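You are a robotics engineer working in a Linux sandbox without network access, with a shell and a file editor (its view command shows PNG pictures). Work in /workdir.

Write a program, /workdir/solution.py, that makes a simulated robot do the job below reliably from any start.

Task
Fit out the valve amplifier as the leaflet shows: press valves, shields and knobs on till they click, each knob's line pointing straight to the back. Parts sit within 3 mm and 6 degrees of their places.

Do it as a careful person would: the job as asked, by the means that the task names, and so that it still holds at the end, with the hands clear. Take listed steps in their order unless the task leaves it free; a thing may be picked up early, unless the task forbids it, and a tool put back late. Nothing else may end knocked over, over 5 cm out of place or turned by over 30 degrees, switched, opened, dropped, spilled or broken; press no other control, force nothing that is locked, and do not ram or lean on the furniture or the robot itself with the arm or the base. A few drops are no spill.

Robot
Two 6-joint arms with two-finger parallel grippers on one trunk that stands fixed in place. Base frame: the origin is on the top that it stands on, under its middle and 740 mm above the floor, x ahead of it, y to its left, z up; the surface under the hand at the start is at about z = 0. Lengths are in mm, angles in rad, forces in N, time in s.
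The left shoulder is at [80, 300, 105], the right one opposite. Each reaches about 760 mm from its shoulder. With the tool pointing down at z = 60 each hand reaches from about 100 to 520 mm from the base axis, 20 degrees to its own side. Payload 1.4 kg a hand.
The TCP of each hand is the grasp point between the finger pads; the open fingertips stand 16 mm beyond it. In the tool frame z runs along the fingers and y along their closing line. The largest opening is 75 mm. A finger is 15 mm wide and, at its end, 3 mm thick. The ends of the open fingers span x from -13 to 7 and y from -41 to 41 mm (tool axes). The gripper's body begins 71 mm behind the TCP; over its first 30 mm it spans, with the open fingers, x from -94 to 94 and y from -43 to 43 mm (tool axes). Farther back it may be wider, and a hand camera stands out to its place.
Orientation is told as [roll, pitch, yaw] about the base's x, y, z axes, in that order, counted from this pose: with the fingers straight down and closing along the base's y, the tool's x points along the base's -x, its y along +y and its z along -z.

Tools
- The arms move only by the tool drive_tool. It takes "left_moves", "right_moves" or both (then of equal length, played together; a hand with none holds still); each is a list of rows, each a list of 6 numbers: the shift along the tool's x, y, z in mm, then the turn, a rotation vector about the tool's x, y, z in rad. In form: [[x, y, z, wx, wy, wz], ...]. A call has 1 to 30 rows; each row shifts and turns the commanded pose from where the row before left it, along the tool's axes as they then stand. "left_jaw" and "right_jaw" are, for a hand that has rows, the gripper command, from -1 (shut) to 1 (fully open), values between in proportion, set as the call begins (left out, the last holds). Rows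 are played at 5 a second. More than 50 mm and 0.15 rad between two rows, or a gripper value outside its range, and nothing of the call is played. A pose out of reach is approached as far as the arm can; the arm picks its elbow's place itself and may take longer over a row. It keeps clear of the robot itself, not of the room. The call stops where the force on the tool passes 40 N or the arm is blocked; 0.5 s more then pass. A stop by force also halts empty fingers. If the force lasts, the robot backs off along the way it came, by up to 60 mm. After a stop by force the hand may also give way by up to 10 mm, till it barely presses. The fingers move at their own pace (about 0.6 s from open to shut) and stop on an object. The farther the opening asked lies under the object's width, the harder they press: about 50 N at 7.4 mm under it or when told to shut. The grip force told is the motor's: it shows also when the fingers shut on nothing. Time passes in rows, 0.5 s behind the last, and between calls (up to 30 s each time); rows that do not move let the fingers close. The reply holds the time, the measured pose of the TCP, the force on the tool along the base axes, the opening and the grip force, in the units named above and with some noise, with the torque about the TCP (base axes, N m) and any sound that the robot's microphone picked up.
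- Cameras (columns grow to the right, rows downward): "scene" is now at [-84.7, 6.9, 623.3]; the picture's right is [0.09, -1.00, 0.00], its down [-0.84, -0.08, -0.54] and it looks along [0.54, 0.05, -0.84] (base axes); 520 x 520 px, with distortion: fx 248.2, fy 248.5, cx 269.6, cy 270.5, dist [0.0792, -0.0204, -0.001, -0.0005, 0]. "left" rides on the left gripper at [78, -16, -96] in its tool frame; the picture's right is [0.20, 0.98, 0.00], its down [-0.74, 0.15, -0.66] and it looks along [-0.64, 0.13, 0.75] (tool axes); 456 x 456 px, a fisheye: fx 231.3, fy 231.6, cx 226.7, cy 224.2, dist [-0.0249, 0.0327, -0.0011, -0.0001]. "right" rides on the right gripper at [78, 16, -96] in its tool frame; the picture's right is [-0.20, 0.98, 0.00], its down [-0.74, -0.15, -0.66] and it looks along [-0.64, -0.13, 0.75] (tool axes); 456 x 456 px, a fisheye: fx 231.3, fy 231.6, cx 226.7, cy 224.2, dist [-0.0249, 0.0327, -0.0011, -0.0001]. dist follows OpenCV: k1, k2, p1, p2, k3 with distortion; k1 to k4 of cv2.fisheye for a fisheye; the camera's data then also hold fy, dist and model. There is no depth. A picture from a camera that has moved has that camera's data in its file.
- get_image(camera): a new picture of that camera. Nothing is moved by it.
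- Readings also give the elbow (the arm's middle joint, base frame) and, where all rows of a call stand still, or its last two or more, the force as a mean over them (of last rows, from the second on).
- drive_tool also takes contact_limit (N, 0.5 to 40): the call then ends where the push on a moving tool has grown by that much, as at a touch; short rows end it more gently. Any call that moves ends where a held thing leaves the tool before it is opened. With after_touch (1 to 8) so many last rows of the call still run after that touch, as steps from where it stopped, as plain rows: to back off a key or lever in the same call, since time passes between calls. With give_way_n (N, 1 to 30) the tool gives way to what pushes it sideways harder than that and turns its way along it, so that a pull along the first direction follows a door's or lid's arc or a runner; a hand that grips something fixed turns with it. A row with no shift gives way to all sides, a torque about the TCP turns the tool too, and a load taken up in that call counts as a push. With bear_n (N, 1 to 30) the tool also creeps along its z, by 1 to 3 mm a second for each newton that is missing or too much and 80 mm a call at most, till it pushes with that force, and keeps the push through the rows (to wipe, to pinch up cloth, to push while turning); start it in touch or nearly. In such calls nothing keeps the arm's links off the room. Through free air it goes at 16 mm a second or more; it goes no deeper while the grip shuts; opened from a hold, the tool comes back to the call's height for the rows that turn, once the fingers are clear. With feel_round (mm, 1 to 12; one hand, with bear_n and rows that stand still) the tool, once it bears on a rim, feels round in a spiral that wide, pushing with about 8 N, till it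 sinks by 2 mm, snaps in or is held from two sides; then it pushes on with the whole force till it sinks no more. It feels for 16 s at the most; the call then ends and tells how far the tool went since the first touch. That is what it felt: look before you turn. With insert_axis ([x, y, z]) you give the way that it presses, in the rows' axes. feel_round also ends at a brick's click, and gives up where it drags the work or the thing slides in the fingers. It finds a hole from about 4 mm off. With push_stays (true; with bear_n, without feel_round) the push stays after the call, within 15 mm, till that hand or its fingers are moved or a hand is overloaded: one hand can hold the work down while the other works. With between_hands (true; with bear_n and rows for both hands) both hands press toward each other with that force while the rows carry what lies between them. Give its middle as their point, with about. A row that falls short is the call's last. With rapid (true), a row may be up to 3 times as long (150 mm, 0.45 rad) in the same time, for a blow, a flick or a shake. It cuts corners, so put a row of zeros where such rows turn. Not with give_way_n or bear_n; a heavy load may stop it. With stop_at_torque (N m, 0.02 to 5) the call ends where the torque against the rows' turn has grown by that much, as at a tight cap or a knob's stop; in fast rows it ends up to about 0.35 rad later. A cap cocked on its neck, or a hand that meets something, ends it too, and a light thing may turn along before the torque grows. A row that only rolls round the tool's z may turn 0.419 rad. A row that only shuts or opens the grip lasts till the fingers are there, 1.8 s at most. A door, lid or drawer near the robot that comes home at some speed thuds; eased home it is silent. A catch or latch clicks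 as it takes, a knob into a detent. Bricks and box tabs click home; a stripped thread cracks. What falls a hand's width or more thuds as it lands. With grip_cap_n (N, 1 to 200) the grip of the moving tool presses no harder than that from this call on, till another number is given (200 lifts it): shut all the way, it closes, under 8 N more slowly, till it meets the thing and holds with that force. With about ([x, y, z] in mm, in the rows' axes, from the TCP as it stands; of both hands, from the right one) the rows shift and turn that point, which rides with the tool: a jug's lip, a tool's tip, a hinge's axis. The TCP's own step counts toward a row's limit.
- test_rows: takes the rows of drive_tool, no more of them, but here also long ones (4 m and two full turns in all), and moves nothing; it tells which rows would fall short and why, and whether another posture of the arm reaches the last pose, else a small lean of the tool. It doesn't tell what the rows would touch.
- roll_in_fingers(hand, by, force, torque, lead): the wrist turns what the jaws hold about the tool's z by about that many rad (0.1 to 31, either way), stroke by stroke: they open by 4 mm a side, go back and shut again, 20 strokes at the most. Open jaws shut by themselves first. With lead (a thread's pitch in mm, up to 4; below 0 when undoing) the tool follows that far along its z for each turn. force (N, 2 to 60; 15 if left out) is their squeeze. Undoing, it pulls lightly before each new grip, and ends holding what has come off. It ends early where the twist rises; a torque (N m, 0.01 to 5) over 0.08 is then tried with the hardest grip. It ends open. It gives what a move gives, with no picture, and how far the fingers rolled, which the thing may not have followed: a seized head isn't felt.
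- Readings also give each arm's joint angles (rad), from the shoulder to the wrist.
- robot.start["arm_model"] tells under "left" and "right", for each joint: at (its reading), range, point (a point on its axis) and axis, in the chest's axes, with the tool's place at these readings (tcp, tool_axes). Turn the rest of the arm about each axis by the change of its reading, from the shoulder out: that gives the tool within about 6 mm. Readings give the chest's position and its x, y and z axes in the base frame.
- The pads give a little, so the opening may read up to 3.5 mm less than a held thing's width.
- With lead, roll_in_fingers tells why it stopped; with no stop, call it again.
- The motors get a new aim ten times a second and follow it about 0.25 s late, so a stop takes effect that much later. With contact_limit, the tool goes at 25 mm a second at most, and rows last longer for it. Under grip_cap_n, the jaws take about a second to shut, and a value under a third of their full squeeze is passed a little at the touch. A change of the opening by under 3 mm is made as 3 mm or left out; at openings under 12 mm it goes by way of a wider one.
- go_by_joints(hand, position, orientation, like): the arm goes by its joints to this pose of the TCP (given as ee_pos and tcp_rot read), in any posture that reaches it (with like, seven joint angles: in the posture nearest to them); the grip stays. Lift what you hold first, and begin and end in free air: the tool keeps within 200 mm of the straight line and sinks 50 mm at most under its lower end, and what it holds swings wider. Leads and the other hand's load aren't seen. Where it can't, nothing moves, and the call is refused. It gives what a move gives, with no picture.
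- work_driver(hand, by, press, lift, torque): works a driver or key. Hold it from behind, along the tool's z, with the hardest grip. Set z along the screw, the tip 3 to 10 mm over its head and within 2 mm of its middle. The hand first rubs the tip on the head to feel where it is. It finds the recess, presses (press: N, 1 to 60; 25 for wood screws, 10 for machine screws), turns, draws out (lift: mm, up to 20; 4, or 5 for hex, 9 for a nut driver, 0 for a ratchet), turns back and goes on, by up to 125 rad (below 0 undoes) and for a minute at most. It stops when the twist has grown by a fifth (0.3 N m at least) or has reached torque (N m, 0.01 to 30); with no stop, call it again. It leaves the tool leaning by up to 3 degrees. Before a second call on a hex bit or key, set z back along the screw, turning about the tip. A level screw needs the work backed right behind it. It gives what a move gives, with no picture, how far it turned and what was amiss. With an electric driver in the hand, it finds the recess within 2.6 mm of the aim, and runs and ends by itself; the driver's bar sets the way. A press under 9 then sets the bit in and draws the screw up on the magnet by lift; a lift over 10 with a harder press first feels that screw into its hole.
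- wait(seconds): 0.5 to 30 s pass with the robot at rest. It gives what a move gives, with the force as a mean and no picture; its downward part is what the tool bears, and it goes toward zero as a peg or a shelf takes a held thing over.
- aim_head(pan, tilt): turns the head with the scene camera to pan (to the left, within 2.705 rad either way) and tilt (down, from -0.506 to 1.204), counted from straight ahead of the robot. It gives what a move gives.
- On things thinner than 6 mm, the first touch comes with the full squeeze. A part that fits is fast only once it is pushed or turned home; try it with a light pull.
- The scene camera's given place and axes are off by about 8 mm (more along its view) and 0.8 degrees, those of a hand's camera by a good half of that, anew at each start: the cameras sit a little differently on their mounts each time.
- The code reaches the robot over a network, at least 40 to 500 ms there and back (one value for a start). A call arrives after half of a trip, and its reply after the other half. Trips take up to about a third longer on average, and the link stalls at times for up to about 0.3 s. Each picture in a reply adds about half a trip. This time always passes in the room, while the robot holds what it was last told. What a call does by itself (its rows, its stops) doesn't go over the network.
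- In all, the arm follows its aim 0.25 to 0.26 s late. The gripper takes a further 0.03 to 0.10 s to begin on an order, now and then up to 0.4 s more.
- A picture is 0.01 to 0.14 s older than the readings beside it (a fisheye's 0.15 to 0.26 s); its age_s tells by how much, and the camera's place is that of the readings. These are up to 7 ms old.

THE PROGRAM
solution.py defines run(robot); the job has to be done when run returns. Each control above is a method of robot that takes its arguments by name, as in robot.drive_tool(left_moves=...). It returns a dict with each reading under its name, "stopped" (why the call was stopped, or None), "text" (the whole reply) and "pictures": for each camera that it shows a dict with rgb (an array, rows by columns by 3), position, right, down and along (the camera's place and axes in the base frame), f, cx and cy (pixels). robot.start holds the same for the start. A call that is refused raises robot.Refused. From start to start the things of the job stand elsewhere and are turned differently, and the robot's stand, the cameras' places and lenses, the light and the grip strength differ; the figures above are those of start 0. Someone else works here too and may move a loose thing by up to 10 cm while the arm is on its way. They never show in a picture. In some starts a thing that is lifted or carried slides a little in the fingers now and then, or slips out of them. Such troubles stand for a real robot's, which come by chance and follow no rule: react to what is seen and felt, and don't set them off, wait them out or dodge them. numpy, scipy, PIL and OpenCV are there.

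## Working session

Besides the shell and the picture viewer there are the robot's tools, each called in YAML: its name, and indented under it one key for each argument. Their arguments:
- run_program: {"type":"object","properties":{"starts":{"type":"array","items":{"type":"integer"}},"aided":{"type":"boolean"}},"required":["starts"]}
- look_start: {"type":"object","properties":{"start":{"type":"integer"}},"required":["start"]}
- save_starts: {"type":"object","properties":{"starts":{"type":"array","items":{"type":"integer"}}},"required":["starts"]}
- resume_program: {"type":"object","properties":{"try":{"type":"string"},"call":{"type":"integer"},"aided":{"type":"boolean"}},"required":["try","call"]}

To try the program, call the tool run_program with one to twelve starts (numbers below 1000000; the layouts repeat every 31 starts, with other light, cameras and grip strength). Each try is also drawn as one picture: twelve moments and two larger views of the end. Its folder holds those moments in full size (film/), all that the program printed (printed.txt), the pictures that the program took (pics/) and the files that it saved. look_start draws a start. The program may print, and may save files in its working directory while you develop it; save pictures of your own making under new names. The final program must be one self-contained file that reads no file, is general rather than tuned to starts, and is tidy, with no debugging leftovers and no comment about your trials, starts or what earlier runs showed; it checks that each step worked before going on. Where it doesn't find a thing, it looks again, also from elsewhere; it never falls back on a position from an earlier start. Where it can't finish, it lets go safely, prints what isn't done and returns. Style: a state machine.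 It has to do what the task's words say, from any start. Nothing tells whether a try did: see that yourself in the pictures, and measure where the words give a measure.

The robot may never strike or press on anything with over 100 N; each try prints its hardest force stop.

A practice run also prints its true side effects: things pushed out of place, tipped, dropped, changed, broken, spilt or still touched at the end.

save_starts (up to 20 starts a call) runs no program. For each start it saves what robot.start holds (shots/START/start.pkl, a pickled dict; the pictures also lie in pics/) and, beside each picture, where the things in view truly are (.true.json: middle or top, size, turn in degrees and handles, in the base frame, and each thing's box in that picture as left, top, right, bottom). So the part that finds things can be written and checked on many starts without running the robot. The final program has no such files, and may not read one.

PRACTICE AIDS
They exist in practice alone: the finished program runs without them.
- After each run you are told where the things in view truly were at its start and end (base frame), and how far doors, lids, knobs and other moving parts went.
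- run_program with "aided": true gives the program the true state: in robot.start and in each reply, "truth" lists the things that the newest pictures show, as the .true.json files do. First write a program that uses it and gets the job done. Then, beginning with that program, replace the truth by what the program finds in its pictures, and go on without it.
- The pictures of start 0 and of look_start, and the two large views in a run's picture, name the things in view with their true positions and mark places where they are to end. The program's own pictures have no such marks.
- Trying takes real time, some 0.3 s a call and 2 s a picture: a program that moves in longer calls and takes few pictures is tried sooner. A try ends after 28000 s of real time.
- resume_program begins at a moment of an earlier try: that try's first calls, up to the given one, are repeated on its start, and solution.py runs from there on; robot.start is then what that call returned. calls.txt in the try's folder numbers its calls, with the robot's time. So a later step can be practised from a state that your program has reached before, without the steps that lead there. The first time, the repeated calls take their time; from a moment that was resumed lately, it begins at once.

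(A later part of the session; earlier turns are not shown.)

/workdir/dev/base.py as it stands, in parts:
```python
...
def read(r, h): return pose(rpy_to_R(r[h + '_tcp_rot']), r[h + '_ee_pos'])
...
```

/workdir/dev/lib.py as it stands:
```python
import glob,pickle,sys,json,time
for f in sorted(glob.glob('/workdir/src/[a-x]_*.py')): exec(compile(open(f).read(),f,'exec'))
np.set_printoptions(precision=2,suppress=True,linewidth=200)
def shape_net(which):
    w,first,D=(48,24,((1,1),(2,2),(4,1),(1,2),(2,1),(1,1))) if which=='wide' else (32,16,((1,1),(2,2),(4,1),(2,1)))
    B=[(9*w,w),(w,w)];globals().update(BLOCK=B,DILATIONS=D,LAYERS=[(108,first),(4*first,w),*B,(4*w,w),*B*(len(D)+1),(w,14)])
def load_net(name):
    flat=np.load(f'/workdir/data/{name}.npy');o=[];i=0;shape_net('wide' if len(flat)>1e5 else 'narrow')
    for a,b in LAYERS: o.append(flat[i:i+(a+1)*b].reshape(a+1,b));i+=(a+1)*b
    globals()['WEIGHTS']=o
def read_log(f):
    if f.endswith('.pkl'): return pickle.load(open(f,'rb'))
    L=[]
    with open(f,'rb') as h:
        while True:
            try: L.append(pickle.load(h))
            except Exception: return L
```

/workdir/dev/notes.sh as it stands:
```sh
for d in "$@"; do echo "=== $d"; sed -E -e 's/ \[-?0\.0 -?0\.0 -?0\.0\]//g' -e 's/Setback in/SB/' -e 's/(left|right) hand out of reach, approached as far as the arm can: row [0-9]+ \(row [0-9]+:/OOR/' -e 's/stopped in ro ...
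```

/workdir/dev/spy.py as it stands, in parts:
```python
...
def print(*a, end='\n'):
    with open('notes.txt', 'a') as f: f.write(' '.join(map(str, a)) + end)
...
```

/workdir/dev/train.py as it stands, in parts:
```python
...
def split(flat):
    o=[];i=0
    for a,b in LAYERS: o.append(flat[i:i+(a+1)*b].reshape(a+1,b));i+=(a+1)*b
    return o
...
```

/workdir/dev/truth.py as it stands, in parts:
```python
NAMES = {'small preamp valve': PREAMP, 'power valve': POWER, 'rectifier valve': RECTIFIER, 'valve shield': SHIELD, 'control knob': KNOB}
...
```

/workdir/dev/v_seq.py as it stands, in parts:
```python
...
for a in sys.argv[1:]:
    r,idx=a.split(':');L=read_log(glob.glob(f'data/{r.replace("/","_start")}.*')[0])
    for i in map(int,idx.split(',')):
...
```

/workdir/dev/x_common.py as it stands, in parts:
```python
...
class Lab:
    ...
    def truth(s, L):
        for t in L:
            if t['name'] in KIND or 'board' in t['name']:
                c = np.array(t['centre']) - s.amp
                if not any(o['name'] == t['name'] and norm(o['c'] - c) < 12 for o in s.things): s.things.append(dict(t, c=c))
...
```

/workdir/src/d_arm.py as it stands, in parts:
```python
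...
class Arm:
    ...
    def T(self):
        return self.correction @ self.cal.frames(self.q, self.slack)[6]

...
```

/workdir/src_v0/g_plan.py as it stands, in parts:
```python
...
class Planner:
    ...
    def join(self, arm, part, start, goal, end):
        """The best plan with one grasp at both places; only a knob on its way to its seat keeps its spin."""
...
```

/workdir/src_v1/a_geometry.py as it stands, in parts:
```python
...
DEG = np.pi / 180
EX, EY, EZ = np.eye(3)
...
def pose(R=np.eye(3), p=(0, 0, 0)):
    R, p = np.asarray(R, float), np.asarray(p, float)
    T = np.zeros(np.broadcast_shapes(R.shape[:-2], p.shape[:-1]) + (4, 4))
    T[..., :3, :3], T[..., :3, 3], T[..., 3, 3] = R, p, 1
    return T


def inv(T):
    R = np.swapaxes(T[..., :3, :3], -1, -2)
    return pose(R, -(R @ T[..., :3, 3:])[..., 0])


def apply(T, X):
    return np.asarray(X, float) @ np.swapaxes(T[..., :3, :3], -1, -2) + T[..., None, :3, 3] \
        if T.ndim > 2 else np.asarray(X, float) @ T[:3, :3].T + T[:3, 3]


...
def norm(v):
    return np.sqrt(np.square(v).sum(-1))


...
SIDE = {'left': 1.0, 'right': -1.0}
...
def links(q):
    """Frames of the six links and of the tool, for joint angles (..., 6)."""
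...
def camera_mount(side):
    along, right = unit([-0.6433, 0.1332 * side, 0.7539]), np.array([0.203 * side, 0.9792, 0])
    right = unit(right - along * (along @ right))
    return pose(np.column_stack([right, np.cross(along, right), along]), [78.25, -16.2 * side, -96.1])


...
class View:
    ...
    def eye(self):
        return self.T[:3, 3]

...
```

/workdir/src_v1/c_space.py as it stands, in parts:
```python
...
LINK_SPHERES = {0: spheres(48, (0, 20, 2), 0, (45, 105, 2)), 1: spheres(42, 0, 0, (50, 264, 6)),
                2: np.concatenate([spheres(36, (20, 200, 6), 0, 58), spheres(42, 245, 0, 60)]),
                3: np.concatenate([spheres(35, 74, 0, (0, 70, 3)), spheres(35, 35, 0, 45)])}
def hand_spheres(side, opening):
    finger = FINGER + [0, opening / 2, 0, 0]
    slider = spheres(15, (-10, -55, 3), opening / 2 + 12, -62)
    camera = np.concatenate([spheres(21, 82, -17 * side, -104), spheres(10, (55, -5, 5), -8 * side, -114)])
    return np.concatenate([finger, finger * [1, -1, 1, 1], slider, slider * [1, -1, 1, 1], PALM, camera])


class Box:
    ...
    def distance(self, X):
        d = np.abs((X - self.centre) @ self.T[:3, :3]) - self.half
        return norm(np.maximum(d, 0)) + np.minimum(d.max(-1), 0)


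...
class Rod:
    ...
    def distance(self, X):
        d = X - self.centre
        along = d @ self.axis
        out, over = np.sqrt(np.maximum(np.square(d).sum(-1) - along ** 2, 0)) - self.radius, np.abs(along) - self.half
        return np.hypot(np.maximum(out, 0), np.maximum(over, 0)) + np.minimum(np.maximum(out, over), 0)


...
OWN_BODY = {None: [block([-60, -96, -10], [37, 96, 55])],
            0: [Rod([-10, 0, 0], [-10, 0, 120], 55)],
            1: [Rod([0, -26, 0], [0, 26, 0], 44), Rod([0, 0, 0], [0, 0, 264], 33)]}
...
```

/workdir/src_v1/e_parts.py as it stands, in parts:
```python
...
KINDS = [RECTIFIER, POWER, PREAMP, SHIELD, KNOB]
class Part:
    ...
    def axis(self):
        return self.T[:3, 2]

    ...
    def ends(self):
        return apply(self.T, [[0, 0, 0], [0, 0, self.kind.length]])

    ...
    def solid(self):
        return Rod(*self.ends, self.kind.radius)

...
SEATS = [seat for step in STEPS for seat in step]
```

```bash
cd /workdir && cat > /tmp/t.py <<'E'
exec(open('dev/lib.py').read()); exec(open('dev/truth.py').read())
np.set_printoptions(precision=1)
import re
for f in sorted(glob.glob('data/022_start*.log')):
    L=read_log(f)
    for i,e in enumerate(L[:-3]):
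        if e['held'] and e['tag']=='press' and not L[i+1]['held'] and L[i+1]['tag']!='release' and 'valve' in e['held'][0]+('valve' if 'rect' in e['held'][0] else ''):
            k=next(k for k in KINDS if k.name==e['held'][0]);p=Part(k,e['held'][3]@e['held'][1]);o=f"{f[-7:-4]} {i} {k.name[:5]} seat {p.ends[0][:2].round()} phi {np.arccos(-e['held'][3][2,2])/DEG:.0f}:";last=None
            for j in range(i,min(i+14,len(L))):
                ts=[t for t in L[j]['truth'] if NAMES.get(t['name']) is k and norm(t['centre']-e['amp']-p.centre)<(12 if j==i else 75) and not any(norm(t['centre']-e['amp']-s.centre)<3 and norm(s.centre-p.centre)>30 for s in SEATS)]
                if not ts: continue
                t=min(ts,key=lambda t:norm(t['centre']-e['amp']-p.centre));s=f" {L[j]['tag'][:4]} z{t['centre'][2]-k.length/2-55:.0f} t{t['tilt']}"
                if s!=last: o+=s;last=s
                if L[j]['tag'] in('align','release','show'): break
            print(o)
E
python3 /tmp/t.py; cat data/net1.log
```

```text
100 186 power seat [56.  0.] phi 22: pres z10 t0 insp z10 t1 pick z10 t1 pres z6 t1 rele z0 t0
101 182 power seat [ 56. -55.] phi 61: pres z6 t0 insp z4 t1 pick z4 t1 pres z4 t1 rele z0 t1
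101 238 power seat [55. -0.] phi 65: pres z8 t1 insp z10 t1 pick z10 t1 pres z8 t1 rele z0 t1
101 348 pream seat [-1. 58.] phi 66: pres z5 t0 insp z-16 t107 surv z-16 t107 insp z-16 t107 pick z-16 t107 lift z-15 t105 lift z10 t104
102 92 recti seat [56. 56.] phi 14: pres z8 t0 insp z10 t1
102 134 recti seat [56. 56.] phi 44: pres z8 t1 insp z10 t1 pick z10 t1 pres z6 t1 rele z0 t1
102 238 power seat [56.  0.] phi 15: pres z6 t0 insp z6 t0 pick z6 t0 pres z6 t0 rele z0 t0
102 399 pream seat [-2. 54.] phi 54: pres z5 t1 insp z-2 t54 surv z-2 t54 insp z-2 t54 pick z-2 t54 pick z-6 t67 insp z-18 t96
103 95 recti seat [56. 56.] phi 14: pres z8 t1 insp z10 t1 pick z10 t1 pres z6 t1 rele z0 t1
103 133 power seat [ 55. -54.] phi 22: pres z8 t1 lift z2 t89 show z26 t5
103 161 power seat [54. -0.] phi 50: pres z4 t1 insp z4 t0 pick z6 t4 pres z4 t1 rele z0 t0
106 88 recti seat [56. 55.] phi 21: pres z8 t1 insp z10 t1 pick z10 t1 pres z6 t1 rele z0 t0
106 120 power seat [ 56. -55.] phi 14: pres z6 t1 insp z6 t1 pick z6 t1 pick z6 t0 pres z6 t0 pres z6 t1 rele z0 t0
106 180 pream seat [  0. -55.] phi 15: pres z5 t1 insp z8 t3 pick z8 t3 pres z4 t4 rele z0 t4
106 246 pream seat [-1. 55.] phi 58: pres z5 t1 insp z8 t4 pick z8 t4 pick z9 t2 pres z5 t3 rele z0 t3
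107 88 recti seat [56. 56.] phi 14: pres z8 t2 insp z10 t2 pick z10 t2 pick z12 t1 pres z12 t1 retr z16 t0 alig z18 t0
107 192 power seat [ 53. -52.] phi 59: pres z6 t0 insp z4 t0 pick z4 t0 pick z4 t1 pick z6 t1 pres z4 t1 rele z0 t0
107 228 power seat [52. -0.] phi 59: pres z6 t0 insp z4 t1 pick z4 t1 pres z4 t1
108 100 recti seat [56. 55.] phi 14: pres z8 t1 insp z10 t1 pick z10 t1 pres z6 t1 rele z0 t1
108 169 power seat [56.  1.] phi 14: pres z8 t0 insp z10 t0 pick z10 t0 pick z10 t1 pres z6 t1 rele z0 t1
109 101 recti seat [56. 55.] phi 15: pres z8 t1
110 93 recti seat [55. 54.] phi 8: pres z8 t1 insp z10 t1 pick z10 t1 pres z6 t2 rele z0 t2
10884 7070.936194579361
100 8s ce 3.098 err 12.20 pooled [ 2.86 25.88  3.45 27.15]
2000 164s ce 1.030 err 4.33 pooled [2.27 4.73 2.72 5.09]
```

```bash
cd /workdir && grep -H -A1 "other arm\|robot's body" runs/022_start*/notes.txt | sed -E 's/runs.022_start//; s/.notes.txt//; s/hand out of reach, approached as far as the arm can//; s/ F \[[^]]*\]//' | grep '!!' | cut -c1-220; cat > /tmp/t.py <<'E'
exec(open('dev/lib.py').read()); exec(open('dev/truth.py').read())
np.set_printoptions(precision=1)
import collections
P=collections.defaultdict(list);out=[]
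for f in sorted(glob.glob('sets/022*.idx')):
    S=pickle.load(open(f,'rb'));last=None
    for e in S:
        if not e['holding']: last=None
        l=next((l for l in e['labs'] if l['why']=='held'),None)
        if not e['own'] or l is None: continue
        tool=e['T']@inv(camera_mount(SIDE[e['cam']]));a=tool[:3,:3].T@l['a'];c=apply(inv(tool),l['c']);th=np.arctan2(a[0],-a[2])/DEG;k=KINDS[l['k']]
        if e['tag']=='align': P[k.name[:5],int(abs(th)>40)].append(e['noise'])
        pad=c-a*(c@a)
        if last is not None and last[0]==e['holding'] and (norm(c-last[1])>1.5 or abs(th-last[2])>1.5) and e['noise']<.8 and last[4]<.8:
            d=c-last[1];out.append((e['tag'],f"{e['run'][-3:]}/{e['i']} {k.name[:5]} {last[3][:4]}>{e['tag'][:4]} phi{last[2]:.0f} dth{th-last[2]:.0f} along{d@a:.1f} across{d@np.cross(EY,a):.1f} y{d[1]:.1f}"))
        last=(e['holding'],c,th,e['tag'],e['noise'])
for k in sorted(P): print(k,collections.Counter(P[k]))
for t in sorted(set(t for t,_ in out)):
    L=[s for u,s in out if u==t];print(t,len(L));print(' | '.join(L[::max(1,len(L)//14)]))
E
python3 /tmp/t.py
```

```text
100:  !! put_down t=2212.7 #324 right q [1.34, 0.25, 0.47, 0.69, 0.49, 1.95] f 20 | right : row 3 (row 3: the arm would meet the robot's body; short by 3.0 mm and 0.0 rad)
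100:  !! pick t=2816.3 #393 right q [1.48, -0.44, 0.94, 0.42, 0.01, 0.32] f 20 | right : row 1 (row 1: the arm would meet the robot's body; short by 6.0 mm and 0.035 rad)
102:  !! press t=2539.9 #378 left q [-1.44, 0.0, 0.54, 0.32, 0.84, -0.81] f 13 | left : row 2 (row 2: the arm would meet the other arm; short by 10.0 mm and 0.035 rad)
102:  !! press t=2640.3 #398 left q [-1.4, 0.03, 0.46, 0.42, 0.77, -0.82] f 4 | left : row 3 (row 3: the arm would meet the other arm; short by 4.0 mm and 0.017 rad)
102:  !! leave t=2644.4 #400 left q [-1.41, 0.05, 0.49, 0.52, 0.72, -0.82] f 4 | left : row 1 (row 1: the arm would meet the other arm; short by 6.0 mm and 0.035 rad)
103:  !! put_down t=1701.9 #277 left q [-2.01, -0.14, 0.99, 1.02, 0.52, 0.99] f 19 | left : row 6 (row 6: the arm would meet the robot's body; short by 3.0 mm and 0.0 rad)
103:  !! pick t=1750.2 #286 left q [-2.08, -0.11, 0.91, 1.2, 0.56, 0.81] f 19 | left : row 8 (row 8: the arm would meet the robot's body; short by 4.0 mm and 0.0 rad)
103:  !! recover t=1751.8 #286 left q [-2.08, -0.11, 0.91, 1.2, 0.56, 0.81] f 19 | left : row 1 (row 1: the arm would meet the robot's body; short by 10.0 mm and 0.052 rad)
103:  !! put_down t=1820.1 #295 left q [-1.44, -0.4, 1.01, 1.0, 0.03, -1.87] f 19 | left : row 9 (row 9: the arm would meet the robot's body; short by 3.0 mm and 0.0 rad)
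108:  !! press t=915.0 #144 left q [-0.9, 0.67, -0.61, 1.26, -0.1, 0.36] f 22 | left : row 3 (row 3: the arm would meet the other arm; short by 3.0 mm and 0.017 rad)
108:  !! show t=1618.9 #246 right q [0.53, -0.66, 1.06, 0.16, 0.29, 1.61] f 19 | right : row 2 (row 2: the arm would meet the other arm; short by 27.0 mm and 0.087 rad)
110:  !! press t=1306.1 #180 left q [-1.11, 0.71, -0.67, 1.25, 0.18, -0.78] f 8 | left : row 1 (row 1: the arm would meet the other arm; short by 5.0 mm and 0.017 rad)
110:  !! press t=1322.2 #188 left q [-1.11, 0.73, -0.72, 1.29, 0.18, -0.78] f 8 | left : row 1 (row 1: the arm would meet the other arm; short by 5.0 mm and 0.017 rad)
111:  !! put_down t=2145.0 #354 right q [1.61, 0.43, 0.01, 1.1, 0.01, -0.43] f 20 | right : row 4 (row 4: the arm would meet the robot's body; short by 3.0 mm and 0.0 rad)
('knob', 0) Counter({0.35: 28, 0.7: 4})
('power', 0) Counter({0.35: 58})
('power', 1) Counter({1.6: 12, 0.7: 3, 0.35: 2})
('pream', 0) Counter({0.35: 84})
('pream', 1) Counter({0.35: 40, 0.7: 4})
('recti', 0) Counter({0.7: 240, 0.35: 47, 1.6: 12})
('recti', 1) Counter({0.7: 2, 0.35: 1, 1.6: 1})
('shiel', 0) Counter({0.35: 127, 0.7: 1})
('shiel', 1) Counter({1.6: 12, 0.35: 5, 0.7: 2})
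align 5
102/392 pream alig>alig phi-57 dth3 along0.1 across0.7 y-0.1 | 106/328 shiel alig>alig phi-30 dth-3 along-0.0 across0.0 y0.0 | 106/332 shiel alig>alig phi-33 dth-5 along-0.0 across0.0 y0.0 | 106/334 shiel alig>alig phi-38 dth-1 along0.2 across-3.2 y0.1 | 106/340 shiel alig>alig phi-39 dth-7 along0.2 across-2.4 y0.0
put_down 1
107/131 power lift>put_ phi-22 dth-0 along-0.8 across0.7 y-1.4
retry 1
106/277 shiel alig>retr phi-15 dth0 along6.0 across-0.5 y-0.1
show 5
101/323 pream lift>show phi-67 dth-0 along-1.3 across-2.0 y0.2 | 101/381 pream lift>show phi-51 dth-0 along-1.0 across-1.8 y0.5 | 103/196 power lift>show phi-60 dth0 along-1.3 across-1.6 y0.4 | 108/160 power show>show phi-15 dth-0 along0.9 across0.3 y-1.4 | 111/86 recti show>show phi-15 dth0 along-1.1 across1.3 y-0.6
```

```bash
cd /workdir && cat > /tmp/t.py <<'E'
exec(open('dev/lib.py').read()); exec(open('dev/truth.py').read())
np.set_printoptions(precision=0)
def balls(side,q,op=40):
    F=pose(p=[60,300*side,0])@links(np.array(q));G=[(F[l],b,l) for l,b in LINK_SPHERES.items()]+[(F[6],hand_spheres(side,op),6)]
    return np.concatenate([np.column_stack([apply(T,b[:,:3]),b[:,3],[l]*len(b)]) for T,b,l in G])
for s,q in((-1,[1.34,.25,.47,.69,.49,1.95]),(-1,[1.48,-.44,.94,.42,.01,.32]),(1,[-2.01,-.14,.99,1.02,.52,.99]),(1,[-2.08,-.11,.91,1.2,.56,.81]),(1,[-1.44,-.4,1.01,1.,.03,-1.87]),(-1,[1.61,.43,.01,1.1,.01,-.43])):
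    B=balls(s,q);F=links(np.array(q));post=Rod([-15,0,0],[-85,0,620],45);d=post.distance(B[:,:3])-B[:,3];i=d.argmin();H=B[B[:,4]==6]
    own=min((solid.distance(apply(inv(pose(p=[60,300*s,0])@(np.eye(4) if l is None else F[l])),H[:,:3]))-H[:,3]).min() for l,ss in OWN_BODY.items() for solid in ss)
    low=H[H[:,2]-H[:,3]<40]
    print('tcp',F[6][:3,3]+[60,300*s,0],'post',d[i].round(),B[i],'own',own.round(),'lowest x',(low[:,0]-low[:,3]).min().round())
for r,i,q in(('102',378,[-1.44,0,.54,.32,.84,-.81]),('102',398,[-1.4,.03,.46,.42,.77,-.82]),('108',144,[-.9,.67,-.61,1.26,-.1,.36]),('110',180,[-1.11,.71,-.67,1.25,.18,-.78])):
    L=read_log(f'data/022_start{r}.log');w=next(e for e in L[i-1::-1] if e['cam']=='right');A,B=balls(1,q,25),balls(-1,w['q'],w['opening'])
    D=norm(A[:,None,:3]-B[:,:3])-A[:,None,3]-B[:,3];a,b=np.unravel_index(D.argmin(),D.shape);print(r,D.min().round(),A[a],B[b],np.round(w['q'],2).tolist())
E
python3 /tmp/t.py; cat dev/t_plan.py
```

```text
tcp [30. 74. 48.] post 13.0 [37. 34. 83. 12.  6.] own 177.0 lowest x 9.0
import os;os.environ['OPENBLAS_NUM_THREADS']='1'
exec(open('dev/lib.py').read()); exec(open('dev/truth.py').read())
class R:
    def __init__(s,st): s.start=st
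st=pickle.load(open(f'shots/0/start.pkl','rb'))
def setup(i):
    amp,boards,parts=pickle.load(open(f'data/found_start{i}.pkl','rb'));j=Job(R(st));j.table=Table(pose(p=amp));j.arms=[Arm(j.robot,h,pose(p=amp)) for h in SIDE];j.table.boards=boards;j.table.loose=[Part(KINDS[k],T) for k,T in parts]
    for p in j.table.loose:
        if i==0 and p.kind is KNOB and p.centre[0]<-90: p.T=p.placed(np.array([-104,-330,12.]),axis_of(float(os.environ.get('AZ',0))*DEG,98*DEG)).T
    return j
phi=lambda g:int(round(np.arctan2(-g[2,0],-g[2,2])/DEG))
if __name__=='__main__':
  for i in map(int,sys.argv[1:]):
    j=setup(i);out=f'{i}:';T0=time.time()
    for n in range(30):
        t0=time.time()
        if j.choose()!=j.inspect: break
        try: j.make_plan()
        except Setback: out+=f' [{j.part.kind.name[:3]} {j.part.centre.round()} NONE {time.time()-t0:.0f}s]';continue
        p=j.plan;k=p.part.kind;j.table.loose.remove(p.part);weak=p.seat and p.arm.push_limit(p.arm.readings_for(p.goal_tool),p.seat.ends[0])<k.snap-3
        out+=f" {k.name[:3]}{'L'*int(p.part.tilt>.1)}({p.arm.name[0]}{p.cost:.0f}@{phi(p.grasp)}"+(' weak' if weak else '' if p.seat else f' rest{p.goal.tilt/DEG:.0f} {time.time()-t0:.0f}s')+(' narrow' if p.opening<k.width+10 else '')+')'
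        if weak: j.table.loose.append(Part(k,moved(p.seat.T,6*EZ)))
        elif p.seat: j.table.fitted.append(p.seat)
        else: j.table.loose.append(Part(k,p.goal.T) if k is not KNOB or p.goal.tilt>1 else p.goal.placed(p.goal.centre*[1,1,0]+9*EZ,EZ))
    print(out,len(j.table.fitted),f'{time.time()-T0:.0f}s',flush=True)Traceback (most recent call last):
  File "/tmp/t.py", line 10, in <module>
    print('tcp',F[6][:3,3]+[60,300*s,0],'post',d[i].round(),B[i],'own',own.round(),'lowest x',(low[:,0]-low[:,3]).min().round())
                                                                                              ~~~~~~~~~~~~~~~~~~~~~~~^^
    return umr_minimum(a, axis, None, out, keepdims, initial, where)
ValueError: zero-size array to reduction operation minimum which has no identity
```

```bash
cd /workdir && sed -i "s/,'lowest x'.*/,'minx',(H[:,0]-H[:,3]).min().round())/" /tmp/t.py && python3 /tmp/t.py
```

```text
tcp [30. 74. 48.] post 13.0 [37. 34. 83. 12.  6.] own 177.0 minx 3.0
tcp [ 68. -36.  63.] post 25.0 [ 48. -23.  54.   2.   6.] own 48.0 minx -4.0
tcp [118. 154.  38.] post 8.0 [-40.  87. 131.  35.   3.] own 7.0 minx -46.0
tcp [115. 161.  66.] post 16.0 [-56.  93. 137.  35.   3.] own 9.0 minx -59.0
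tcp [ 44. 141.  15.] post 21.0 [-26.  87. 115.  21.   6.] own 7.0 minx -47.0
tcp [63. 45. 53.] post 9.0 [ 30.  39. 121.  16.   6.] own 147.0 minx -20.0
102 27.0 [165. -69. 185.  16.   6.] [ 160. -119.  189.    7.    6.] [1.43, -1.02, 0.95, 0.93, -0.31, -1.09]
102 24.0 [175. -74. 189.  16.   6.] [ 166. -118.  182.    6.    6.] [1.43, -1.02, 0.95, 0.93, -0.31, -1.09]
108 2.0 [308. -58. 181.  16.   6.] [297. -44. 170.   3.   6.] [1.31, -0.02, 0.46, 0.77, -0.76, -0.72]
110 8.0 [ 276. -157.  191.   16.    6.] [ 274. -186.  190.    6.    6.] [-0.0, -0.45, 0.62, 1.34, 0.87, -1.86]
```

```bash
cd /workdir && cat > dev/p_seq.py <<'E'
exec(open('dev/lib.py').read()); exec(open('dev/truth.py').read())
f=lambda v,n=0:'['+' '.join(f'{x:.{n}f}' for x in v)+']'
for a in sys.argv[1:]:
    r,idx,words=a.split(':');L=read_log(glob.glob(f'data/{r.replace("/","_start")}.*')[0]);i0,i1=map(int,idx.split('-'));print('--',a)
    for i in range(i0,min(i1+1,len(L))):
        e=L[i];o=''
        if e['held'] and e['held'][2]!=e['cam']: continue
        for word in words.split(','):
            for t in sorted([t for t in e['truth'] if word in t['name'] and t['name'] in NAMES],key=lambda t:norm(t['centre']-e['amp']-e['tool'][:3,3]))[:1]: o+=f" {word[:3]}{f(t['centre']-e['amp'])} t{t['tilt']} in{f(apply(inv(e['tool']),t['centre']-e['amp']),1)}"
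        if e['held']: p=Part(next(k for k in KINDS if k.name==e['held'][0]),e['tool']@e['held'][1]);o+=f" foot{f(p.ends[0],1)} ax{f(p.axis[:2]/DEG)}"
        print(i,e['tag'][:5],e['cam'][0],int(e['time']),f"p{e['patches']} w{e['opening']:.0f} q{f(e['q'],2)}"+o)
E
python3 dev/p_seq.py 022/107:362-392:shield,preamp 022/106:320-342:shield,preamp; grep -B1 -A6 "blocked" runs/022_start106/notes.txt | head -20 | cut -c1-250
```

```text
-- 022/107:362-392:shield,preamp
363 align r 2821 p22 w26 q[0.94 0.41 -0.52 1.49 -0.23 0.86] shi[16 44 164] t6 in[3.5 0.4 22.4] pre[1 55 84] t1 in[41.5 15.1 93.8] foot[18.9 42.8 133.1] ax[-6 3]
365 align r 2825 p22 w26 q[0.93 0.40 -0.52 1.48 -0.23 0.86] shi[17 44 164] t7 in[3.4 1.2 22.6] pre[1 55 84] t1 in[42.5 15.9 93.5] foot[19.9 41.9 133.3] ax[-6 3]
367 align r 2828 p22 w26 q[0.93 0.40 -0.52 1.48 -0.23 0.86] shi[17 43 164] t7 in[4.0 0.8 22.4] pre[1 55 84] t1 in[43.3 16.6 93.2] foot[20.7 41.4 133.3] ax[-6 3]
369 align r 2855 p26 w26 q[0.94 0.32 -0.30 1.31 -0.20 0.84] shi[9 46 136] t5 in[3.7 0.9 22.4] pre[0 0 84] t0 in[28.1 -44.3 69.9] foot[11.8 45.6 105.0] ax[-5 1]
371 align r 2869 p26 w26 q[0.95 0.33 -0.20 1.22 -0.14 0.86] shi[-1 56 110] t2 in[4.0 0.7 22.4] pre[0 0 84] t0 in[9.8 -55.7 46.9] foot[0.5 56.6 79.1] ax[-2 -1]
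373 align r 2887 p26 w26 q[0.96 0.34 -0.22 1.24 -0.16 0.86] shi[-2 56 112] t3 in[4.3 0.5 23.0] pre[0 0 84] t0 in[10.8 -55.6 50.2] foot[0.1 56.4 81.7] ax[-3 -0]
375 align r 2902 p26 w26 q[0.95 0.33 -0.20 1.22 -0.14 0.86] shi[0 56 110] t2 in[3.2 0.9 22.4] pre[0 0 84] t0 in[10.0 -55.5 46.7] foot[0.5 56.3 78.9] ax[-2 -1]
377 retry r 2943 p26 w26 q[0.94 0.33 -0.18 1.20 -0.13 0.85] shi[2 55 105] t2 in[4.0 0.7 22.6] pre[0 0 84] t0 in[10.8 -54.7 41.3] foot[3.3 55.7 74.4] ax[-2 -1]
379 align r 2943 p26 w26 q[0.94 0.33 -0.18 1.20 -0.13 0.85] shi[2 55 105] t2 in[3.9 0.7 22.8] pre[0 0 84] t0 in[10.8 -54.7 41.4] foot[3.1 55.8 74.4] ax[-2 -1]
381 align r 2962 p26 w26 q[0.94 0.34 -0.18 1.20 -0.12 0.86] shi[0 56 101] t1 in[3.7 0.3 22.3] pre[0 0 84] t0 in[7.5 -56.0 37.8] foot[0.4 57.0 69.8] ax[-1 -1]
383 align r 2968 p26 w26 q[0.94 0.34 -0.18 1.20 -0.12 0.85] shi[-1 54 101] t1 in[4.4 0.2 22.4] pre[0 0 84] t0 in[7.4 -54.0 38.5] foot[0.2 54.8 70.1] ax[-1 -1]
385 align r 2972 p26 w26 q[0.94 0.34 -0.18 1.20 -0.12 0.85] shi[0 55 101] t1 in[4.2 0.1 22.7] pre[0 0 84] t0 in[8.2 -55.2 38.4] foot[0.8 56.0 70.4] ax[-1 -1]
387 relea r 2997 p26 w41 q[0.96 0.37 -0.35 1.38 -0.12 0.88] shi[0 55 87] t0 in[2.7 -0.1 71.6] pre[0 0 84] t0 in[3.8 -55.1 74.6]
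388 relea l 2997 p16 w74 q[-0.16 -0.54 1.24 -0.22 -0.85 -1.02] shi[0 55 87] t0 in[21.7 8.5 122.8] pre[-25 93 64] t91 in[35.0 40.7 85.6]
389 inspe r 3013 p0 w41 q[0.03 0.32 0.14 1.23 -0.03 -0.27] shi[36 -284 23] t90 in[15.7 -20.3 51.1] pre[0 -55 84] t0 in[6.4 208.8 -18.7]
390 inspe r 3019 p0 w41 q[-0.37 0.26 0.27 1.14 0.67 -1.42] shi[36 -284 23] t90 in[37.4 24.2 26.2] pre[0 -55 84] t0 in[-116.1 186.8 112.6]
391 inspe r 3025 p4 w41 q[-0.53 -0.31 0.92 0.45 0.88 -0.47] shi[36 -284 23] t90 in[26.9 -38.9 13.9] pre[0 -55 84] t0 in[42.4 193.6 70.2]
392 inspe r 3034 p11 w41 q[-0.80 0.30 0.38 1.24 0.53 1.17] shi[65 -340 23] t90 in[-14.6 40.2 37.2] pre[0 -55 84] t0 in[175.1 -162.1 148.1]
-- 022/106:320-342:shield,preamp
320 show r 2359 p14 w27 q[1.11 0.17 0.06 0.91 0.13 0.07] shi[-80 5 105] t8 in[4.6 -1.2 22.6] pre[2 0 85] t3 in[-17.3 -79.8 44.8] foot[-85.1 3.9 74.5] ax[8 3]
322 show r 2377 p21 w27 q[1.21 0.52 -0.43 1.23 -0.32 1.52] shi[-49 77 106] t15 in[4.8 -0.7 23.4] pre[2 0 85] t3 in[-57.6 -64.7 54.9] foot[-52.2 84.4 76.9] ax[6 -14]
324 show r 2395 p19 w27 q[1.03 0.14 -0.08 1.11 -0.36 0.61] shi[-5 -55 152] t5 in[4.6 -0.3 23.0] pre[1 -56 85] t3 in[33.3 2.1 83.7] foot[-4.0 -57.7 121.3] ax[-1 4]
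326 align r 2419 p21 w27 q[1.15 0.66 -0.88 1.46 -0.42 0.94] shi[-1 58 165] t0 in[4.0 -0.5 23.2] pre[1 55 84] t2 in[43.7 -3.9 93.8] foot[-1.3 57.9 134.0] ax[-0 -0]
328 align r 2441 p21 w27 q[1.16 0.41 -0.41 1.12 -0.42 0.93] shi[-4 50 151] t4 in[5.3 -0.8 22.5] pre[1 0 85] t3 in[44.2 -56.1 70.6] foot[-1.3 53.5 120.3] ax[-3 -5]
330 align r 2448 p21 w27 q[1.15 0.60 -0.72 1.36 -0.42 0.93] shi[-2 55 151] t3 in[5.5 -0.3 23.1] pre[1 0 85] t3 in[45.9 -54.5 76.0] foot[-1.2 54.7 120.6] ax[-0 0]
332 align r 2469 p7 w27 q[1.17 0.37 -0.32 1.04 -0.48 0.93] shi[-3 50 151] t4 in[5.8 -1.0 21.9] pre[1 0 85] t3 in[48.9 -56.1 66.4] foot[0.1 53.8 120.0] ax[-3 -6]
334 align r 2485 p13 w27 q[1.20 0.34 -0.26 0.98 -0.53 0.92] shi[-5 51 150] t4 in[7.3 -0.1 21.2] pre[1 0 85] t3 in[51.3 -55.7 64.1] foot[-1.9 53.0 119.6] ax[-3 -5]
336 align r 2502 p11 w27 q[1.21 0.32 -0.21 0.93 -0.55 0.91] shi[-4 52 151] t6 in[6.6 -0.6 20.9] pre[1 0 85] t3 in[53.1 -57.7 61.6] foot[-2.9 54.4 119.5] ax[-3 -5]
338 align r 2528 p13 w27 q[1.20 0.33 -0.24 0.95 -0.56 0.92] shi[-4 50 150] t4 in[7.7 -0.9 20.6] pre[1 0 85] t3 in[53.6 -55.0 62.0] foot[-1.8 52.6 119.3] ax[-3 -4]
340 align r 2547 p11 w27 q[1.17 0.32 -0.22 0.93 -0.50 0.91] shi[2 49 151] t7 in[8.4 -0.7 19.2] pre[1 0 85] t3 in[56.6 -55.3 57.2] foot[4.1 52.7 119.7] ax[-0 -6]
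342 retry r 2603 p13 w27 q[1.18 0.47 -0.43 1.12 -0.51 0.96] shi[2 55 150] t8 in[8.9 -0.2 19.1] pre[1 0 85] t2 in[55.8 -57.0 61.8] foot[1.7 55.8 119.3] ax[1 -2]
#312 shield [42, -233, 40] [0.0 0.0 0.0] t0/0 r10@30 seat | al [0.0 0.0 -0.0] t7/7
  !! press t=2594.8 #342 right q [1.18, 0.45, -0.42, 1.1, -0.52, 0.95] F [1.4, 0.9, 4.6] f 27 | stopped in row 5 (right hand): the arm was blocked; 
 RETRY (shift 10 align) (shift 10 align) (shift 5 align) | al [-0.2 -0.8 0.2] t5/5
  !! press t=2774.6 #360 right q [1.25, 0.38, -0.27, 0.98, -0.64, 0.94] F [0.2, 0.4, 3.6] f 23 | stopped in row 4 (right hand): the arm was blocked; 
 (shift 6 retry) RETRY (shift 12 align) (shift 9 align)
  !! align t=2905.9 #374 right q [1.24, 0.29, -0.11, 0.81, -0.67, 0.96] F [0.5, 0.6, 1.5] f 23 | stopped in row 3 (right hand): the arm was blocked; 
Setback in align: the right arm was stopped: stopped in row 3 (right hand): the arm was blocked; the commanded pose is now the measured one
 (shift 9 lift) (shift 4 lift) (shift 5 align) (shift 5 align) (shift 6 align)
  !! align t=3001.2 #388 right q [1.32, 0.33, -0.07, 0.77, -0.97, 1.13] F [-0.1, 2.4, 3.3] f 23 | stopped in row 3 (right hand): the arm was blocked; 
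Setback in align: the right arm was stopped: stopped in row 3 (right hand): the arm was blocked; the commanded pose is now the measured one
 (shift 6 align) (shift 8 align) (shift 9 align) (shift 4 align)
  !! align t=3126.1 #404 right q [1.4, 0.54, -0.24, 1.13, -1.34, 1.54] F [-0.5, 0.0, 2.6] f 23 | stopped in row 8 (right hand): the arm was blocked; 
Setback in align: the right arm was stopped: stopped in row 8 (right hand): the arm was blocked; the commanded pose is now the measured one
 (shift 5 lift)
ENOUGH fitted 7
calls 1347 pictures 406 minutes 42 cpu 210
```

```bash
cd /workdir && rm -rf src_v2 && cp -r src src_v2 && ls shots/0 shots/0/pics 2>/dev/null | head -20; python3 - <<'E'
import json,glob
f=sorted(glob.glob('/workdir/shots/10/**/*scene*.true.json',recursive=True))[0];T=json.load(open(f));T=T if isinstance(T,list) else T.get('things',T);print(f,len(T));print(T[:2] if isinstance(T,list) else T)
E
cat dev/layouts.py; cat data/net1.log
```

```text
shots/0:
pics
start.pkl

shots/0/pics:
000_left.json
000_left.png
000_left.true.json
000_right.json
000_right.png
000_right.true.json
000_scene.json
000_scene.png
000_scene.true.json
/workdir/shots/10/pics/000_scene.true.json 16
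[{'name': 'small preamp valve', 'centre': [257.0, 307.0, 39.0], 'size': [21.0, 21.0, 58.0], 'yaw': -90.0, 'tilt': 0, 'foot_top_z': [10.0, 68.0], 'box': [148, 259, 162, 272]}, {'name': 'small preamp valve', 'centre': [257.0, 245.0, 39.0], 'size': [21.0, 21.0, 58.0], 'yaw': -90.0, 'tilt': 0, 'foot_top_z': [10.0, 68.0], 'box': [171, 259, 184, 271]}]
import json,numpy as np
short={'small preamp valve':'p','valve shield':'s','power valve':'P','rectifier valve':'R','control knob':'k'}
other={}
for i in range(31):
    T={}
    for c in ['scene','left','right']:
        for t in json.load(open(f'shots/{i}/pics/000_{c}.true.json'))['things']: T[(t['name'],tuple(t['centre']))]=t
    amp=np.array(next(t for t in T.values() if t['name']=='valve board')['centre'])*[1,1,0]-[0,295,0];amp=np.round((amp-[35,0,0])/50)*50+[35,0,0]
    s=f'{i} {amp[0]:.0f},{amp[1]:.0f}: ';n=0
    for k in sorted(T):
        t=T[k];c=t['centre']-amp
        if t['name'] in short:
            n+=1
            if t['tilt']>1 or c[2]<16 or abs(c[0])>80: s+=f"{short[t['name']]}({c[0]:.0f},{c[1]:.0f},{c[2]:.0f}|{t['tilt']}) "
        else: other.setdefault(t['name'],[]).append([*c[:2],t.get('yaw',0)])
    print(s,n)
for k,v in other.items(): v=np.array(v);print(k,len(v),v.min(0),v.max(0))
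10884 7070.936194579361
100 8s ce 3.098 err 12.20 pooled [ 2.86 25.88  3.45 27.15]
2000 164s ce 1.030 err 4.33 pooled [2.27 4.73 2.72 5.09]
4000 304s ce 0.604 err 2.87 pooled [1.75 3.15 2.02 3.38]
```

```bash
cd /workdir; ps aux | grep train | head -3; cat data/net1.log; python3 dev/layouts.py | cut -c1-200
```

```text
agent     6006  0.0  0.0   4320  2636 ?        S    21:32   0:00 grep train
10884 7070.936194579361
100 8s ce 3.098 err 12.20 pooled [ 2.86 25.88  3.45 27.15]
2000 164s ce 1.030 err 4.33 pooled [2.27 4.73 2.72 5.09]
4000 304s ce 0.604 err 2.87 pooled [1.75 3.15 2.02 3.38]
6000 472s ce 0.530 err 2.53 pooled [1.59 2.79 1.81 2.93]
0 285,50: k(-104,-330,12|98) s(40,-387,23|90) s(40,-307,23|90) s(73,-208,23|90)  13
1 285,50: k(-117,-331,9|0) p(-109,442,10|91) p(-91,322,16|112) s(23,-218,23|90) s(139,-380,14|90)  13
2 235,-100: k(-116,-350,9|0) p(-62,357,19|91) s(51,-367,23|90) s(59,-188,14|90) s(82,-306,23|89)  13
3 285,50: p(-143,377,10|91) s(69,-205,23|90) s(73,-289,23|89) s(84,-378,22|106)  13
4 285,-50: k(-88,-349,15|33) p(-75,379,19|91) s(27,-223,23|90) s(155,-301,14|90)  13
5 285,-50: p(-138,306,10|91) s(35,-279,23|90) s(74,-357,23|90) s(88,-250,22|75)  12
6 285,-50: p(-70,343,19|91) s(-163,-470,14|90) s(54,-361,23|89) s(69,-253,23|91)  13
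7 285,-50: s(16,-376,23|90) s(46,-264,23|90) s(113,-207,14|90)  11
8 285,-50: p(-128,366,10|91) p(-95,342,15|77) s(-8,-382,23|90) s(32,-212,23|90) s(92,-268,21|103)  12
9 235,-100: k(-145,-368,9|0) p(-92,351,16|110) s(25,-219,23|90) s(52,-371,23|90) s(88,-302,21|76)  12
10 285,-50: P(-86,307,22|78) p(-154,352,10|91) s(50,-228,23|90) s(89,-348,21|104)  12
11 285,50: k(-106,-361,9|0) p(-109,375,10|91) s(41,-206,23|89) s(64,-304,23|91) s(88,-360,21|76)  13
12 285,50: k(-119,-333,9|0) p(-135,274,10|91) s(72,-202,23|90)  13
13 285,50: k(-112,-316,9|0)  12
14 285,-50: s(36,-284,23|90) s(65,-340,23|90)  12
15 285,0: k(-88,-365,15|34) s(69,-292,23|90) s(127,-364,14|90)  12
16 285,0: s(44,-385,23|90) s(70,-334,23|90) s(90,-194,18|99)  13
17 285,-50: p(-129,271,10|91) p(-122,381,10|89) s(-39,-218,23|91) s(27,-213,23|89)  12
18 285,-50: k(-93,-352,9|0) s(51,-335,23|90) s(106,-189,14|90)  13
19 285,-50: s(-58,-405,14|90) s(73,-381,23|91)  12
20 285,50: k(-107,-362,9|0) p(-63,348,19|89) s(28,-219,23|91) s(49,-340,23|90)  13
21 285,50: k(-107,-336,9|0) s(60,-215,23|90) s(63,-358,23|90) s(75,-280,23|90)  13
22 285,50: k(-90,-323,14|28)  13
23 285,-50: p(-137,250,10|91) s(-82,-407,14|90) s(8,-376,23|90) s(42,-251,23|90)  13
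24 285,50: s(49,-379,23|91) s(64,-320,23|89) s(67,-215,23|89)  12
25 285,50: k(-112,-319,9|0) s(-109,-394,14|90) s(35,-306,23|90) s(39,-219,23|90)  12
26 235,-100: k(-117,-368,9|0) p(-105,384,10|91) s(16,-376,23|90) s(17,-206,23|90) s(196,-237,14|90)  13
27 285,-50: s(22,-378,23|90) s(60,-241,23|90)  12Traceback (most recent call last):
  File "/workdir/dev/layouts.py", line 8, in <module>
    amp=np.array(next(t for t in T.values() if t['name']=='valve board')['centre'])*[1,1,0]-[0,295,0];amp=np.round((amp-[35,0,0])/50)*50+[35,0,0]
                 ~~~~^^^^^^^^^^^^^^^^^^^^^^^^^^^^^^^^^^^^^^^^^^^^^^^^^^^
StopIteration
```

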